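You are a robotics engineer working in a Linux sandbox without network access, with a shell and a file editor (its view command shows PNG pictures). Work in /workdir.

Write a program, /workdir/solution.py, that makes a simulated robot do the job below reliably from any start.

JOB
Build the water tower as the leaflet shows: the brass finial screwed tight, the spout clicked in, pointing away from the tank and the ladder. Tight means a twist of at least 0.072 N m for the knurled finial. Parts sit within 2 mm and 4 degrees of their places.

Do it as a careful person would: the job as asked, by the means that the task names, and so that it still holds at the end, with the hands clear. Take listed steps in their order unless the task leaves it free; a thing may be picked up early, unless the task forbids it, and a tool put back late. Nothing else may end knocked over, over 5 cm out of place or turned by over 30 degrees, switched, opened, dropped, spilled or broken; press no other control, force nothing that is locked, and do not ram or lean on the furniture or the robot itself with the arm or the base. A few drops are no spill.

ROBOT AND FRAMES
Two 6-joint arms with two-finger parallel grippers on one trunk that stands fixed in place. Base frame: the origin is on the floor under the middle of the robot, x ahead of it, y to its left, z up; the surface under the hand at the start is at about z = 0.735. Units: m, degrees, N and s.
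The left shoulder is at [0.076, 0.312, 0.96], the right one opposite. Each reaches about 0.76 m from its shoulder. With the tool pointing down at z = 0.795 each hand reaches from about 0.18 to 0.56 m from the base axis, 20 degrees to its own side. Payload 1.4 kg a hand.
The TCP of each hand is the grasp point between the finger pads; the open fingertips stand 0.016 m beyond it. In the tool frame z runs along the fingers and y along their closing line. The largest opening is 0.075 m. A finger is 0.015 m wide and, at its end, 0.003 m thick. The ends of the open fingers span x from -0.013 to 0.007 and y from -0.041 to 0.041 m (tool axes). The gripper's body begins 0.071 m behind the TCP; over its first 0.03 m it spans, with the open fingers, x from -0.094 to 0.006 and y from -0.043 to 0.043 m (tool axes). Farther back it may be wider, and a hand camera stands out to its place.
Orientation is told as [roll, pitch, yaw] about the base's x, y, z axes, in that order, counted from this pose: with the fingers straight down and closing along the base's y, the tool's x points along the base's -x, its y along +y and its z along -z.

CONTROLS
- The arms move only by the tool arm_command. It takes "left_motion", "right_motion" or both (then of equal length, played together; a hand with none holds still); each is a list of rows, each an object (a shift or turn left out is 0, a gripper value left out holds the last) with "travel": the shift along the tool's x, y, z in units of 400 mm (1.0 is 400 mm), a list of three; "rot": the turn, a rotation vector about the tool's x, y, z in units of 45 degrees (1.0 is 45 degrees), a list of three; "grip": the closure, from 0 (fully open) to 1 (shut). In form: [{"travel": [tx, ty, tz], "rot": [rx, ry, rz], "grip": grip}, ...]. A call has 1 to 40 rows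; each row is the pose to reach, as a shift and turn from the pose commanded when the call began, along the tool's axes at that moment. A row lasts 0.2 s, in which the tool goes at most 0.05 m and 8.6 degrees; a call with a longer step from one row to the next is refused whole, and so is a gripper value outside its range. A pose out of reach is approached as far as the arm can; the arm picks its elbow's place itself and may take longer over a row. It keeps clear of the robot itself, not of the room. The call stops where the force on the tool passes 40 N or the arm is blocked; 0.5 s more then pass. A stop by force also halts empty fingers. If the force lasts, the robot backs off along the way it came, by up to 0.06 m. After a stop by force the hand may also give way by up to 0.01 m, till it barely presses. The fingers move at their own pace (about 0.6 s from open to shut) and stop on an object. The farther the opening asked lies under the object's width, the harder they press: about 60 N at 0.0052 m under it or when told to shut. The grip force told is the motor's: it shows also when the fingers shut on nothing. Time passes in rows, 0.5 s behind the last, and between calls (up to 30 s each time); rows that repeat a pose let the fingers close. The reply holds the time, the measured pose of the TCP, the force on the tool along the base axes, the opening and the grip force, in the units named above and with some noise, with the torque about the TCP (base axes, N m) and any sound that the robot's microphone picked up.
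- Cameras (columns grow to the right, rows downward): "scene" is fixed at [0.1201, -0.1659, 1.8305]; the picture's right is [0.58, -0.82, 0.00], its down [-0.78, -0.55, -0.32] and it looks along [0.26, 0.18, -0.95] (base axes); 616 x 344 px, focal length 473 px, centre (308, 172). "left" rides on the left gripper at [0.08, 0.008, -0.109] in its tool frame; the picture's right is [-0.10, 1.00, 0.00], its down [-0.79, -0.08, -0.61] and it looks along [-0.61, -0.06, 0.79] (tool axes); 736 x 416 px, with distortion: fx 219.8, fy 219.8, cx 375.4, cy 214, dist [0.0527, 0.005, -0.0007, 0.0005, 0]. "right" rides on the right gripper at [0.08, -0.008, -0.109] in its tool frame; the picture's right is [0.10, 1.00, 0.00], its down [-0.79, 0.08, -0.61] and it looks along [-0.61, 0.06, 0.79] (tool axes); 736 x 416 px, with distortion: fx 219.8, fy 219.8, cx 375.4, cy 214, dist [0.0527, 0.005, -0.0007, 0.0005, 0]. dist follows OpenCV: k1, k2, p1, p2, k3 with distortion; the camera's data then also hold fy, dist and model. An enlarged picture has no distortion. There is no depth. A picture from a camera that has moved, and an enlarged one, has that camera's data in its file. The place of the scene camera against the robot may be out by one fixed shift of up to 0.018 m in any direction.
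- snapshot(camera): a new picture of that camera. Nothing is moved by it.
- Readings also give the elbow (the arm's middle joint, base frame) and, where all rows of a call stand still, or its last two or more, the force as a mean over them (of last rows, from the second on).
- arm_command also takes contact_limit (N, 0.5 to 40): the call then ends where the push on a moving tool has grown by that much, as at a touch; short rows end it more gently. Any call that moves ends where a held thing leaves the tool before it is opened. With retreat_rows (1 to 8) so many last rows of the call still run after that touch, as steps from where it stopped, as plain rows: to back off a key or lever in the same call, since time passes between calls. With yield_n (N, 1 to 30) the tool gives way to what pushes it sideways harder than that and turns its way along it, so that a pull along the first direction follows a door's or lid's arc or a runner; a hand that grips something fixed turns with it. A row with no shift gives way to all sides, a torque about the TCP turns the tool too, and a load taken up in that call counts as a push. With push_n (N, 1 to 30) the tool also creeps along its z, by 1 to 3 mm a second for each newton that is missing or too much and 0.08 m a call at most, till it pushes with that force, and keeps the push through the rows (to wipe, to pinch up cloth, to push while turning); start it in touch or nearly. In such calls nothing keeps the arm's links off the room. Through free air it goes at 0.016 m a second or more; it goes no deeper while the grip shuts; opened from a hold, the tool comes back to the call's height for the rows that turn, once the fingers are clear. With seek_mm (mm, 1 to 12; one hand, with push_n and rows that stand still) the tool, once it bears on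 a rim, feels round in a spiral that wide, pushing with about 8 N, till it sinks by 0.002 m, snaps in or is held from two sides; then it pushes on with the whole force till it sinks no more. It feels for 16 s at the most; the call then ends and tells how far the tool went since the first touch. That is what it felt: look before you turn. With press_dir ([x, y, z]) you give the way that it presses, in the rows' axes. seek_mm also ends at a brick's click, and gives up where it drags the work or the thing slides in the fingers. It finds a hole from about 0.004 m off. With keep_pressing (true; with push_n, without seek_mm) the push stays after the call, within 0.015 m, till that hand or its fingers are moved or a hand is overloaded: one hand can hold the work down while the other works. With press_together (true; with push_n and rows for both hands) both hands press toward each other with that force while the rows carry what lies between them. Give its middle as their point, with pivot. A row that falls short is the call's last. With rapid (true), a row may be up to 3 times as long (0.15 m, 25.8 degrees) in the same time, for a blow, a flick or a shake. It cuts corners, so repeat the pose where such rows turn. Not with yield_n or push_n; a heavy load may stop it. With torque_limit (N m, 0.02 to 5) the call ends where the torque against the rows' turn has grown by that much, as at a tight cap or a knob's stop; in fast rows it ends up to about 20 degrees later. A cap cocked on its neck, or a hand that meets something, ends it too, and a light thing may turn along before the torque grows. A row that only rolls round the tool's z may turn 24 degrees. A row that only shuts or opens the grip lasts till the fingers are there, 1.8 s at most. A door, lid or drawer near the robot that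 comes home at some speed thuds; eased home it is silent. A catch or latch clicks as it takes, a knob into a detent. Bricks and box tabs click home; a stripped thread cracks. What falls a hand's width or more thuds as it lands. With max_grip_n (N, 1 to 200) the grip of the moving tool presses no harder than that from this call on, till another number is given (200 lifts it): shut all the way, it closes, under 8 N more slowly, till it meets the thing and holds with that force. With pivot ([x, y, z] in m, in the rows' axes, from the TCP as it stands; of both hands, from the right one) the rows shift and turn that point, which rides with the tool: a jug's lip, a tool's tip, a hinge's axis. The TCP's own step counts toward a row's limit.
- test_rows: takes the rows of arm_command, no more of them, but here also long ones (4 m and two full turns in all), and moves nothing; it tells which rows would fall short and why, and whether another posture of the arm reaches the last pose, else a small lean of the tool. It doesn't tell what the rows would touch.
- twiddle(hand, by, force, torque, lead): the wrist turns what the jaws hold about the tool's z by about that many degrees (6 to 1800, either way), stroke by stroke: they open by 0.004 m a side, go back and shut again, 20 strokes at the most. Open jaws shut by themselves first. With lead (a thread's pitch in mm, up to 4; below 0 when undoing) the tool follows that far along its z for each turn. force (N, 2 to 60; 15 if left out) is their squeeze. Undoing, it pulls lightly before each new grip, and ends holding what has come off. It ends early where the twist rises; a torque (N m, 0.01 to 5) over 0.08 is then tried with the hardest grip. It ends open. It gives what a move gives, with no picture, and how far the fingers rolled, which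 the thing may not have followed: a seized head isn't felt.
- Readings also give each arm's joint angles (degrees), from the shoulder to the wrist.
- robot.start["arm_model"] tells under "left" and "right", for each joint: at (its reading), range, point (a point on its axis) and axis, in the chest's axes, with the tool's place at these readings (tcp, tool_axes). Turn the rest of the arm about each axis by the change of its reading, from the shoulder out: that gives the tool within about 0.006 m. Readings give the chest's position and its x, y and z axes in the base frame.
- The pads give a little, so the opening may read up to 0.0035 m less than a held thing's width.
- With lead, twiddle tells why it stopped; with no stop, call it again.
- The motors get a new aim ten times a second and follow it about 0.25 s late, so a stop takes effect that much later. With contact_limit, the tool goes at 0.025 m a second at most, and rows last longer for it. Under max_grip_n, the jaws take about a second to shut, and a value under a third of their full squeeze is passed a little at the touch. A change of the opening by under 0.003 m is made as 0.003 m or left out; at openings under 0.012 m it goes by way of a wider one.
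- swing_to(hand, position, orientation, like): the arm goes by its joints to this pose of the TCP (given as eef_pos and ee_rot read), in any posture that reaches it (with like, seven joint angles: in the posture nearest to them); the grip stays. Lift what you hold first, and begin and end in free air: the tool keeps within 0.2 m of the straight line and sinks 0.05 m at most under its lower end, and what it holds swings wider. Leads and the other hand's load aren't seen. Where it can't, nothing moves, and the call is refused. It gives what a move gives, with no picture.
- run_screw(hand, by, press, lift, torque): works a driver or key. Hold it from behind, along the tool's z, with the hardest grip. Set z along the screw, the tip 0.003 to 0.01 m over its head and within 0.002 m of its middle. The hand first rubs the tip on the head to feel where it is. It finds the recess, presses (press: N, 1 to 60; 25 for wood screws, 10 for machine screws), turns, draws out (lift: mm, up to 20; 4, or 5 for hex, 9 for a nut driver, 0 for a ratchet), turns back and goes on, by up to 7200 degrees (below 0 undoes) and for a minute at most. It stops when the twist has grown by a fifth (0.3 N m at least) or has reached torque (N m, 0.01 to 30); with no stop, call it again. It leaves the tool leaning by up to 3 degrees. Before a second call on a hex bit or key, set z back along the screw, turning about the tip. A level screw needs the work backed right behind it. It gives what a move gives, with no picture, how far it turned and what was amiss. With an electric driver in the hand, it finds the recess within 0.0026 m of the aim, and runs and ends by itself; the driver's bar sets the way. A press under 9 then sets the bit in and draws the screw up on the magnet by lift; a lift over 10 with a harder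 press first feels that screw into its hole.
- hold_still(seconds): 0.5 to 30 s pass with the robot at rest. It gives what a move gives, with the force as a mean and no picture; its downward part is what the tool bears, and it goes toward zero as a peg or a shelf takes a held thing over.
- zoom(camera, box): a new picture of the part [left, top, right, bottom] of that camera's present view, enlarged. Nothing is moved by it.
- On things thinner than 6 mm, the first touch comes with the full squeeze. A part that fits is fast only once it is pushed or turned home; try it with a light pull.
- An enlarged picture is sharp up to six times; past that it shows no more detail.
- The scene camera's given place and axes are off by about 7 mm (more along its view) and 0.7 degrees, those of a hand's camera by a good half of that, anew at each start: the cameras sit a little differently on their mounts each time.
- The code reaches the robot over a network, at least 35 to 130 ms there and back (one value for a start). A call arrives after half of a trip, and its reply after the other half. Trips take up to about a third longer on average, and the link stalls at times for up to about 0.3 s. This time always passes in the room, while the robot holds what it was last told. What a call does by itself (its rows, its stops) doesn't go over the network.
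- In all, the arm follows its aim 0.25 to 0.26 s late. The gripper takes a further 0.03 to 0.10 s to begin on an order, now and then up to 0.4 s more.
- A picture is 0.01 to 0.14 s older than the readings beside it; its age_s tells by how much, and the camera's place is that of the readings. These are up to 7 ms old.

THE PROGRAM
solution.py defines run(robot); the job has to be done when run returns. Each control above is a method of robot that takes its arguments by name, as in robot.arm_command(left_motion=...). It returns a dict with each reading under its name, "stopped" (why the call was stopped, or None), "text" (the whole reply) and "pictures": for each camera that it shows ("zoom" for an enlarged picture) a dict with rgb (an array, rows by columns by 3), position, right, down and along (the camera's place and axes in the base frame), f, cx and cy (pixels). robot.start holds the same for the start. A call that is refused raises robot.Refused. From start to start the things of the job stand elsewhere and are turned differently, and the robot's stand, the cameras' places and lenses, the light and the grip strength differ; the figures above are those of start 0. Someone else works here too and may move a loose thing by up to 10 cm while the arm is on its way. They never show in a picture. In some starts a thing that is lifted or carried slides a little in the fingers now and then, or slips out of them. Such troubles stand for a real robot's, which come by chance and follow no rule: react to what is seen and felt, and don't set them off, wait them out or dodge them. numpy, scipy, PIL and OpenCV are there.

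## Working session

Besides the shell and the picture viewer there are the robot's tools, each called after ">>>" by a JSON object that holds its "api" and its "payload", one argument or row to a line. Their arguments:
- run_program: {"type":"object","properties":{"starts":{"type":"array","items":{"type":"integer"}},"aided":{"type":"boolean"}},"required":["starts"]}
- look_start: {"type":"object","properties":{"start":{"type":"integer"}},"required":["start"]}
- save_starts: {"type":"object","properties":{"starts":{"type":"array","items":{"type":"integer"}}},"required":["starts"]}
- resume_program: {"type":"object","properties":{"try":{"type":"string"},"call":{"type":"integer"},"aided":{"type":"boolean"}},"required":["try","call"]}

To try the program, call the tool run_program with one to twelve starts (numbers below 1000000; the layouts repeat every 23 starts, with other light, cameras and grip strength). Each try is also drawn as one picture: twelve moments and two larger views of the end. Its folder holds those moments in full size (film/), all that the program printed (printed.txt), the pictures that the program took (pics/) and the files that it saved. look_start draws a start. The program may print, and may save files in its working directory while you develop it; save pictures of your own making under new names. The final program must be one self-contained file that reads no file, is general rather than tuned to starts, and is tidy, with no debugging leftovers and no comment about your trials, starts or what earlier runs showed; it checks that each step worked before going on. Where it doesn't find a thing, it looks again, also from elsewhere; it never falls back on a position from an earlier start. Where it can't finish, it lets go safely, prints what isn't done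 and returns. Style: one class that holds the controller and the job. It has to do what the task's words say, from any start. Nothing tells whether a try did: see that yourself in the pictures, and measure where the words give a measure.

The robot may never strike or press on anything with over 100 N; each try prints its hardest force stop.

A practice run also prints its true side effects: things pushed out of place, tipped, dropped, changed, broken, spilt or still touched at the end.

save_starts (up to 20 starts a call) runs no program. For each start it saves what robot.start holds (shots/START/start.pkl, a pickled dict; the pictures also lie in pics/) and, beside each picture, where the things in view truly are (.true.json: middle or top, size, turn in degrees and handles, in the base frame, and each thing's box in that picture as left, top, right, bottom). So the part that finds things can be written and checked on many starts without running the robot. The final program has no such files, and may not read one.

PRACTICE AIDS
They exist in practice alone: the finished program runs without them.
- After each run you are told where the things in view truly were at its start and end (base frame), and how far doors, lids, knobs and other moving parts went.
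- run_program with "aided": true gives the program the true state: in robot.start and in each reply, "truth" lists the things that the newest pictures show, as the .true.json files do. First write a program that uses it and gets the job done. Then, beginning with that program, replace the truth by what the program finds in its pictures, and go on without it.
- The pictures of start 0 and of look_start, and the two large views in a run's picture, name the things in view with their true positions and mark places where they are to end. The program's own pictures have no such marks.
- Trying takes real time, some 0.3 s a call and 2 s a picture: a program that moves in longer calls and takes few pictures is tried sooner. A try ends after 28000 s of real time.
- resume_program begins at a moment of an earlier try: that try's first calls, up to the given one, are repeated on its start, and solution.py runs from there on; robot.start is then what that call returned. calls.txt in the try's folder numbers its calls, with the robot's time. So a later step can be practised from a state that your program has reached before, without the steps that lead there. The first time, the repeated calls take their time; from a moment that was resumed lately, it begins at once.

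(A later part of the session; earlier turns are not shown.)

>>> {"api": "run_program", "payload": {
  "starts": [0,3,5]
}}

```text
start 0: the program ran to its end; ended at 372 s after 184 calls; force stops 0; side effects: none; picture: runs/009_start0/film.png
truly, at the start (base frame, m): boarded pipe shaft middle [0.502, 0.147, 0.775], turned -24.0 degrees; timber leg middle [0.44, 0.17, 0.778], turned -90.0 degrees; timber leg middle [0.44, 0.125, 0.778], turned -90.0 degrees; timber leg middle [0.44, 0.08, 0.778], turned -90.0 degrees; timber leg middle [0.44, 0.035, 0.778], turned -90.0 degrees; plank deck middle [0.339, -0.325, 0.751], turned 97.0 degrees; stave tank middle [0.422, -0.277, 0.769], turned -109.0 degrees; conical roof middle [0.476, -0.421, 0.754], turned 127.0 degrees; ladder middle [0.36, 0.18, 0.79], turned -90.0 degrees; knurled finial middle [0.255, -0.334, 0.751], turned 12.0 degrees; filler spout middle [0.247, 0.075, 0.75], turned -61.0 degrees; tower base middle [0.415, -0.12, 0.822], turned -90.0 degrees; blue project board middle [0.51, -0.12, 0.742], turned -90.0 degrees; blue plug middle [0.52, 0.574, 0.741], turned 180.0 degrees; blue lead middle [0.54, 0.421, 0.737]; water tower leaflet middle [0.667, -0.12, 0.877], turned -90.0 degrees
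truly, at the end (base frame, m): boarded pipe shaft middle [0.502, 0.147, 0.775], turned -24.0 degrees; timber leg middle [0.44, 0.17, 0.778], turned -90.0 degrees; timber leg middle [0.44, 0.125, 0.778], turned -90.0 degrees; timber leg middle [0.44, 0.08, 0.778], turned -90.0 degrees; timber leg middle [0.44, 0.035, 0.778], turned -90.0 degrees; plank deck middle [0.339, -0.325, 0.751], turned 97.0 degrees; stave tank middle [0.422, -0.277, 0.769], turned -109.0 degrees; conical roof middle [0.476, -0.421, 0.754], turned 127.0 degrees; ladder middle [0.36, 0.18, 0.79], turned -90.0 degrees; filler spout middle [0.247, 0.075, 0.75], turned -61.0 degrees; tower base middle [0.415, -0.12, 0.822], turned -90.0 degrees; blue project board middle [0.51, -0.12, 0.742], turned -90.0 degrees; water tower leaflet middle [0.667, -0.12, 0.877], turned -90.0 degrees; blue lead middle [0.54, 0.421, 0.737]; blue plug middle [0.52, 0.574, 0.741], turned 180.0 degrees; blue plug middle [0.56, 0.574, 0.741], turned -180.0 degrees
left 0 mean [-0.2  0.   0.3] sd [0.25 0.36 0.78] then [0.14 0.05 0.29] sd [0.35 0.54 1.  ] jsd [0.04 0.09 0.16 0.12 0.07 0.06]
left 1 mean [-0.2 -0.2  0.4] sd [0.28 0.5  0.85] then [0.07 0.07 0.19] sd [0.46 0.49 0.89] jsd [0.04 0.08 0.17 0.12 0.04 0.09]
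left 2 mean [ 0.4 -0.1  0.4] sd [0.41 0.26 0.89] then [-0.09  0.17  0.72] sd [0.5  0.34 0.58] jsd [0.06 0.08 0.19 0.16 0.07 0.13]
left 3 mean [ 0.9 -0.   1.3] sd [0.29 0.46 0.81] then [-0.27  0.22 -0.  ] sd [0.49 0.58 0.63] jsd [0.06 0.09 0.21 0.18 0.04 0.12]
left 4 mean [ 1.2 -0.8  0.7] sd [0.42 0.25 0.43] then [-0.54  0.61  0.65] sd [0.5  0.51 0.7 ] jsd [0.05 0.12 0.17 0.15 0.09 0.1 ]
right 0 mean [-0.5  0.   0.5] sd [0.38 0.35 0.46] then [ 0.   -0.28  0.49] sd [0.44 0.53 0.56] jsd [0.06 0.1  0.1  0.07 0.01 0.14]
right 1 mean [-0.2  0.1  0.6] sd [0.41 0.45 0.45] then [-0.15 -0.1   0.09] sd [0.42 0.44 0.53] jsd [0.07 0.08 0.09 0.1  0.04 0.11]
right 2 mean [-0.1  0.3 -0.1] sd [0.44 0.4  0.49] then [-0.07 -0.04  0.21] sd [0.52 0.51 0.99] jsd [0.11 0.11 0.23 0.19 0.12 0.12]
right 3 mean [0.2 0.3 0.4] sd [0.39 0.29 0.63] then [-0.05 -0.1   0.12] sd [0.45 0.29 0.7 ] jsd [0.09 0.08 0.17 0.22 0.11 0.18]
right 4 mean [ 0.8  0.9 -0.1] sd [0.37 0.37 0.54] then [-0.47 -0.06  0.66] sd [0.53 0.37 0.47] jsd [0.06 0.06 0.08 0.14 0.08 0.11]

start 3: the program ran to its end; ended at 372 s after 184 calls; force stops 0; side effects: none; picture: runs/009_start3/film.png
truly, at the start (base frame, m): boarded pipe shaft middle [0.353, 0.251, 0.775], turned 65.0 degrees; timber leg middle [0.54, 0.27, 0.778], turned -90.0 degrees; timber leg middle [0.54, 0.225, 0.778], turned -90.0 degrees; timber leg middle [0.54, 0.18, 0.778], turned -90.0 degrees; timber leg middle [0.54, 0.135, 0.778], turned -90.0 degrees; plank deck middle [0.426, -0.171, 0.751], turned 38.0 degrees; stave tank middle [0.4, -0.287, 0.769], turned -9.0 degrees; conical roof middle [0.587, -0.295, 0.754], turned -105.0 degrees; ladder middle [0.46, 0.28, 0.79], turned -90.0 degrees; knurled finial middle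 [0.497, -0.279, 0.751], turned -115.0 degrees; filler spout middle [0.37, 0.155, 0.75], turned 156.0 degrees; tower base middle [0.515, -0.02, 0.822], turned -90.0 degrees; green club t-shirt middle [0.484, -0.68, 0.765], its own corners (two of the hem, then the upper outer ends) [[0.406, -0.659, 0.737], [0.472, -0.709, 0.74], [0.471, -0.766, 0.736], [0.429, -0.591, 0.736]], the middle of its top edge [0.582, -0.705, 0.744], 18% lying open; blue project board middle [0.61, -0.02, 0.742], turned -90.0 degrees
truly, at the end (base frame, m): boarded pipe shaft middle [0.353, 0.251, 0.775], turned 65.0 degrees; timber leg middle [0.54, 0.27, 0.778], turned -90.0 degrees; timber leg middle [0.54, 0.225, 0.778], turned -90.0 degrees; timber leg middle [0.54, 0.18, 0.778], turned -90.0 degrees; timber leg middle [0.54, 0.135, 0.778], turned -90.0 degrees; plank deck middle [0.426, -0.171, 0.751], turned 38.0 degrees; stave tank middle [0.4, -0.287, 0.769], turned -9.0 degrees; conical roof middle [0.587, -0.295, 0.754], turned -105.0 degrees; ladder middle [0.46, 0.28, 0.79], turned -90.0 degrees; knurled finial middle [0.497, -0.279, 0.751], turned -115.0 degrees; filler spout middle [0.37, 0.155, 0.75], turned 156.0 degrees; tower base middle [0.515, -0.02, 0.822], turned -90.0 degrees; blue project board middle [0.61, -0.02, 0.742], turned -90.0 degrees; water tower leaflet middle [0.767, -0.02, 0.877], turned -90.0 degrees
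left 0 mean [ 0.8  0.1 -0.1] sd [0.5  0.62 0.7 ] then [-0.56 -0.2   0.89] sd [0.48 0.67 0.73] jsd [0.08 0.11 0.25 0.2  0.09 0.12]
left 1 mean [ 0.4  0.  -0.3] sd [0.39 0.42 0.6 ] then [ 0.24 -0.04  0.84] sd [0.51 0.49 0.59] jsd [0.06 0.07 0.1  0.11 0.07 0.08]
left 2 mean [ 1.3 -0.1  0.3] sd [0.36 0.51 0.78] then [-0.54  0.19  0.29] sd [0.49 0.44 0.47] jsd [0.05 0.05 0.24 0.21 0.1  0.11]
left 3 mean [ 1.5 -0.1  1. ] sd [0.57 0.47 0.9 ] then [-0.29  0.3   0.38] sd [0.66 0.73 0.73] jsd [0.08 0.1  0.27 0.24 0.12 0.1 ]
left 4 mean [ 2.  -0.8  0.6] sd [0.5  0.46 0.81] then [-0.48  0.7   0.68] sd [0.66 0.38 0.98] jsd [0.08 0.1  0.18 0.21 0.17 0.1 ]
right 0 mean [ 0.9 -1.   0.4] sd [0.54 0.54 0.98] then [-0.36 -0.09 -0.41] sd [0.38 0.52 0.6 ] jsd [0.05 0.19 0.27 0.14 0.04 0.16]
right 1 mean [ 1.  -0.6 -0.1] sd [0.37 0.49 1.02] then [ 0.19 -0.13  0.13] sd [0.65 0.63 0.63] jsd [0.05 0.09 0.23 0.17 0.03 0.09]
right 2 mean [ 1.1 -0.2  0.1] sd [0.41 0.48 1.1 ] then [-0.11 -0.4  -0.05] sd [0.43 0.46 0.86] jsd [0.07 0.11 0.39 0.31 0.07 0.16]
right 3 mean [ 1.3 -0.3 -0.2] sd [0.6  0.5  0.72] then [-0.04 -0.06 -0.26] sd [0.53 0.69 1.06] jsd [0.07 0.2  0.4  0.3  0.07 0.17]
right 4 mean [ 1.9  0.3 -0.4] sd [0.61 0.63 1.  ] then [-0.36  0.01  0.55] sd [0.67 0.68 1.  ] jsd [0.06 0.14 0.31 0.22 0.08 0.12]

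start 5: the program ran to its end; ended at 380 s after 184 calls; force stops 0; side effects: none; picture: runs/009_start5/film.png
truly, at the start (base frame, m): boarded pipe shaft middle [0.518, 0.135, 0.775], turned -101.0 degrees; timber leg middle [0.44, 0.27, 0.778], turned -90.0 degrees; timber leg middle [0.44, 0.225, 0.778], turned -90.0 degrees; timber leg middle [0.44, 0.18, 0.778], turned -90.0 degrees; timber leg middle [0.44, 0.135, 0.778], turned -90.0 degrees; plank deck middle [0.548, -0.301, 0.751], turned -43.0 degrees; stave tank middle [0.302, -0.251, 0.769], turned -53.0 degrees; conical roof middle [0.414, -0.331, 0.754], turned -51.0 degrees; ladder middle [0.36, 0.28, 0.79], turned -90.0 degrees; knurled finial middle [0.478, -0.179, 0.751], turned 22.0 degrees; filler spout middle [0.495, 0.226, 0.75], turned -85.0 degrees; green club t-shirt middle [0.384, -0.68, 0.765], its own corners (two of the hem, then the upper outer ends) [[0.306, -0.659, 0.737], [0.372, -0.709, 0.74], [0.371, -0.766, 0.736], [0.329, -0.591, 0.736]], the middle of its top edge [0.482, -0.705, 0.744], 18% lying open; tower base middle [0.415, -0.02, 0.822], turned -90.0 degrees; blue project board middle [0.51, -0.02, 0.742], turned -90.0 degrees; blue lead middle [0.54, 0.521, 0.737]
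truly, at the end (base frame, m): boarded pipe shaft middle [0.518, 0.135, 0.775], turned -101.0 degrees; timber leg middle [0.44, 0.27, 0.778], turned -90.0 degrees; timber leg middle [0.44, 0.225, 0.778], turned -90.0 degrees; timber leg middle [0.44, 0.18, 0.778], turned -90.0 degrees; timber leg middle [0.44, 0.135, 0.778], turned -90.0 degrees; plank deck middle [0.548, -0.301, 0.751], turned -43.0 degrees; stave tank middle [0.302, -0.251, 0.769], turned -53.0 degrees; conical roof middle [0.414, -0.331, 0.754], turned -51.0 degrees; ladder middle [0.36, 0.28, 0.79], turned -90.0 degrees; knurled finial middle [0.478, -0.179, 0.751], turned 22.0 degrees; filler spout middle [0.495, 0.226, 0.75], turned -85.0 degrees; tower base middle [0.415, -0.02, 0.822], turned -90.0 degrees; blue project board middle [0.51, -0.02, 0.742], turned -90.0 degrees; water tower leaflet middle [0.667, -0.02, 0.877], turned -90.0 degrees; blue lead middle [0.54, 0.521, 0.737]; blue plug middle [0.52, 0.675, 0.741], turned -180.0 degrees
left 0 mean [ 0.5 -1.   0.5] sd [0.45 0.48 0.56] then [-0.74  0.62 -0.29] sd [0.28 0.54 0.78] jsd [0.06 0.11 0.13 0.13 0.06 0.09]
left 1 mean [ 0.6 -0.6  0.4] sd [0.6  0.39 0.72] then [-0.26  0.13  0.22] sd [0.55 0.61 0.75] jsd [0.06 0.04 0.18 0.15 0.06 0.08]
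left 2 mean [ 1.2 -0.2  0.5] sd [0.53 0.69 0.98] then [-0.43 -0.11  0.03] sd [0.41 0.84 0.82] jsd [0.1  0.1  0.16 0.15 0.12 0.11]
left 3 mean [ 1.5 -0.4  1.4] sd [0.5  0.46 0.55] then [0.09 0.24 0.22] sd [0.58 0.92 1.01] jsd [0.08 0.07 0.18 0.22 0.16 0.06]
left 4 mean [ 2.1 -1.1  1. ] sd [0.49 0.4  0.62] then [-0.49  0.35  0.71] sd [0.53 0.64 0.62] jsd [0.09 0.09 0.18 0.17 0.11 0.11]
right 0 mean [ 0.  -0.6  0.2] sd [0.33 0.49 0.6 ] then [0.25 0.4  0.62] sd [0.56 0.48 0.56] jsd [0.08 0.08 0.11 0.09 0.04 0.12]
right 1 mean [ 0.4 -0.2 -0. ] sd [0.49 0.6  0.78] then [ 0.53 -0.09  0.6 ] sd [0.7  0.57 0.71] jsd [0.1  0.13 0.12 0.12 0.03 0.11]
right 2 mean [ 1.  -0.9 -0.2] sd [0.5  0.66 0.79] then [-0.41 -0.04 -0.13] sd [0.88 0.67 0.78] jsd [0.1  0.1  0.23 0.29 0.1  0.14]
right 3 mean [ 0.9 -0.7 -0.3] sd [0.55 0.45 0.51] then [-0.01 -0.21  0.18] sd [0.82 0.48 0.85] jsd [0.11 0.1  0.18 0.17 0.13 0.13]
right 4 mean [ 1.7 -0.  -0.8] sd [0.58 0.88 0.59] then [-0.48 -0.08  0.76] sd [0.53 0.76 0.58] jsd [0.12 0.14 0.26 0.22 0.1  0.12]
```

```bash
cd /workdir && ls runs && wc -l src/*.py && cat mont.py && tail -5 runs/009_start0/calls.txt
```

```text
003_start2
004_start2
005_start0
006_start0
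007_start0
008_start0
008_start3
009_start0
009_start3
009_start5
    9 src/00_head.py
   93 src/a_geom.py
  150 src/b_shape.py
  180 src/c_vision.py
  126 src/d_arm.py
   62 src/e_models.py
  208 src/f_plan.py
  137 src/g_find.py
  529 src/h_builder.py
 1494 total
import cv2, glob, numpy as np, sys
def mont(fs,cols=2,out='/workdir/view/a.png',scale=1.0,gamma=1.0):
    ims=[cv2.imread(f) if isinstance(f,str) else f for f in fs]
    if scale!=1: ims=[cv2.resize(i,None,fx=scale,fy=scale,interpolation=cv2.INTER_AREA if scale<1 else cv2.INTER_CUBIC) for i in ims]
    H=max(i.shape[0] for i in ims);W=max(i.shape[1] for i in ims)
    ims=[cv2.copyMakeBorder(i,0,H-i.shape[0],0,W-i.shape[1],0) for i in ims]
    for i,f in zip(ims,fs):
        if isinstance(f,str): cv2.putText(i,f.split('/')[-1][:-4],(3,14),0,0.5,(0,255,255),1)
    while len(ims)%cols: ims.append(ims[0]*0)
    im=np.vstack([np.hstack(ims[k:k+cols]) for k in range(0,len(ims),cols)])
    if gamma!=1: im=(255*(im/255.)**gamma).astype(np.uint8)
    cv2.imwrite(out,im)
if __name__=='__main__':
    a=sys.argv[1:]; kw={}
    while a and '=' in a[0]:
        k,v=a.pop(0).split('='); kw[k]=v if k=='out' else eval(v)
    mont(a,**kw)
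180 362.7 s arm_command
181 365.8 s arm_command
182 367.2 s arm_command
183 370.4 s arm_command
184 371.7 s arm_command
```

```bash
cd /workdir && python3 mont.py cols=2 gamma=0.8 runs/007_start0/fits/0084_058_refit.jpg runs/007_start0/fits/0097_061_check_hold.jpg runs/007_start0/fits/0122_065_check_hold.jpg runs/007_start0/fits/0126_067_check_hold.jpg
```

```text
(no output)
```

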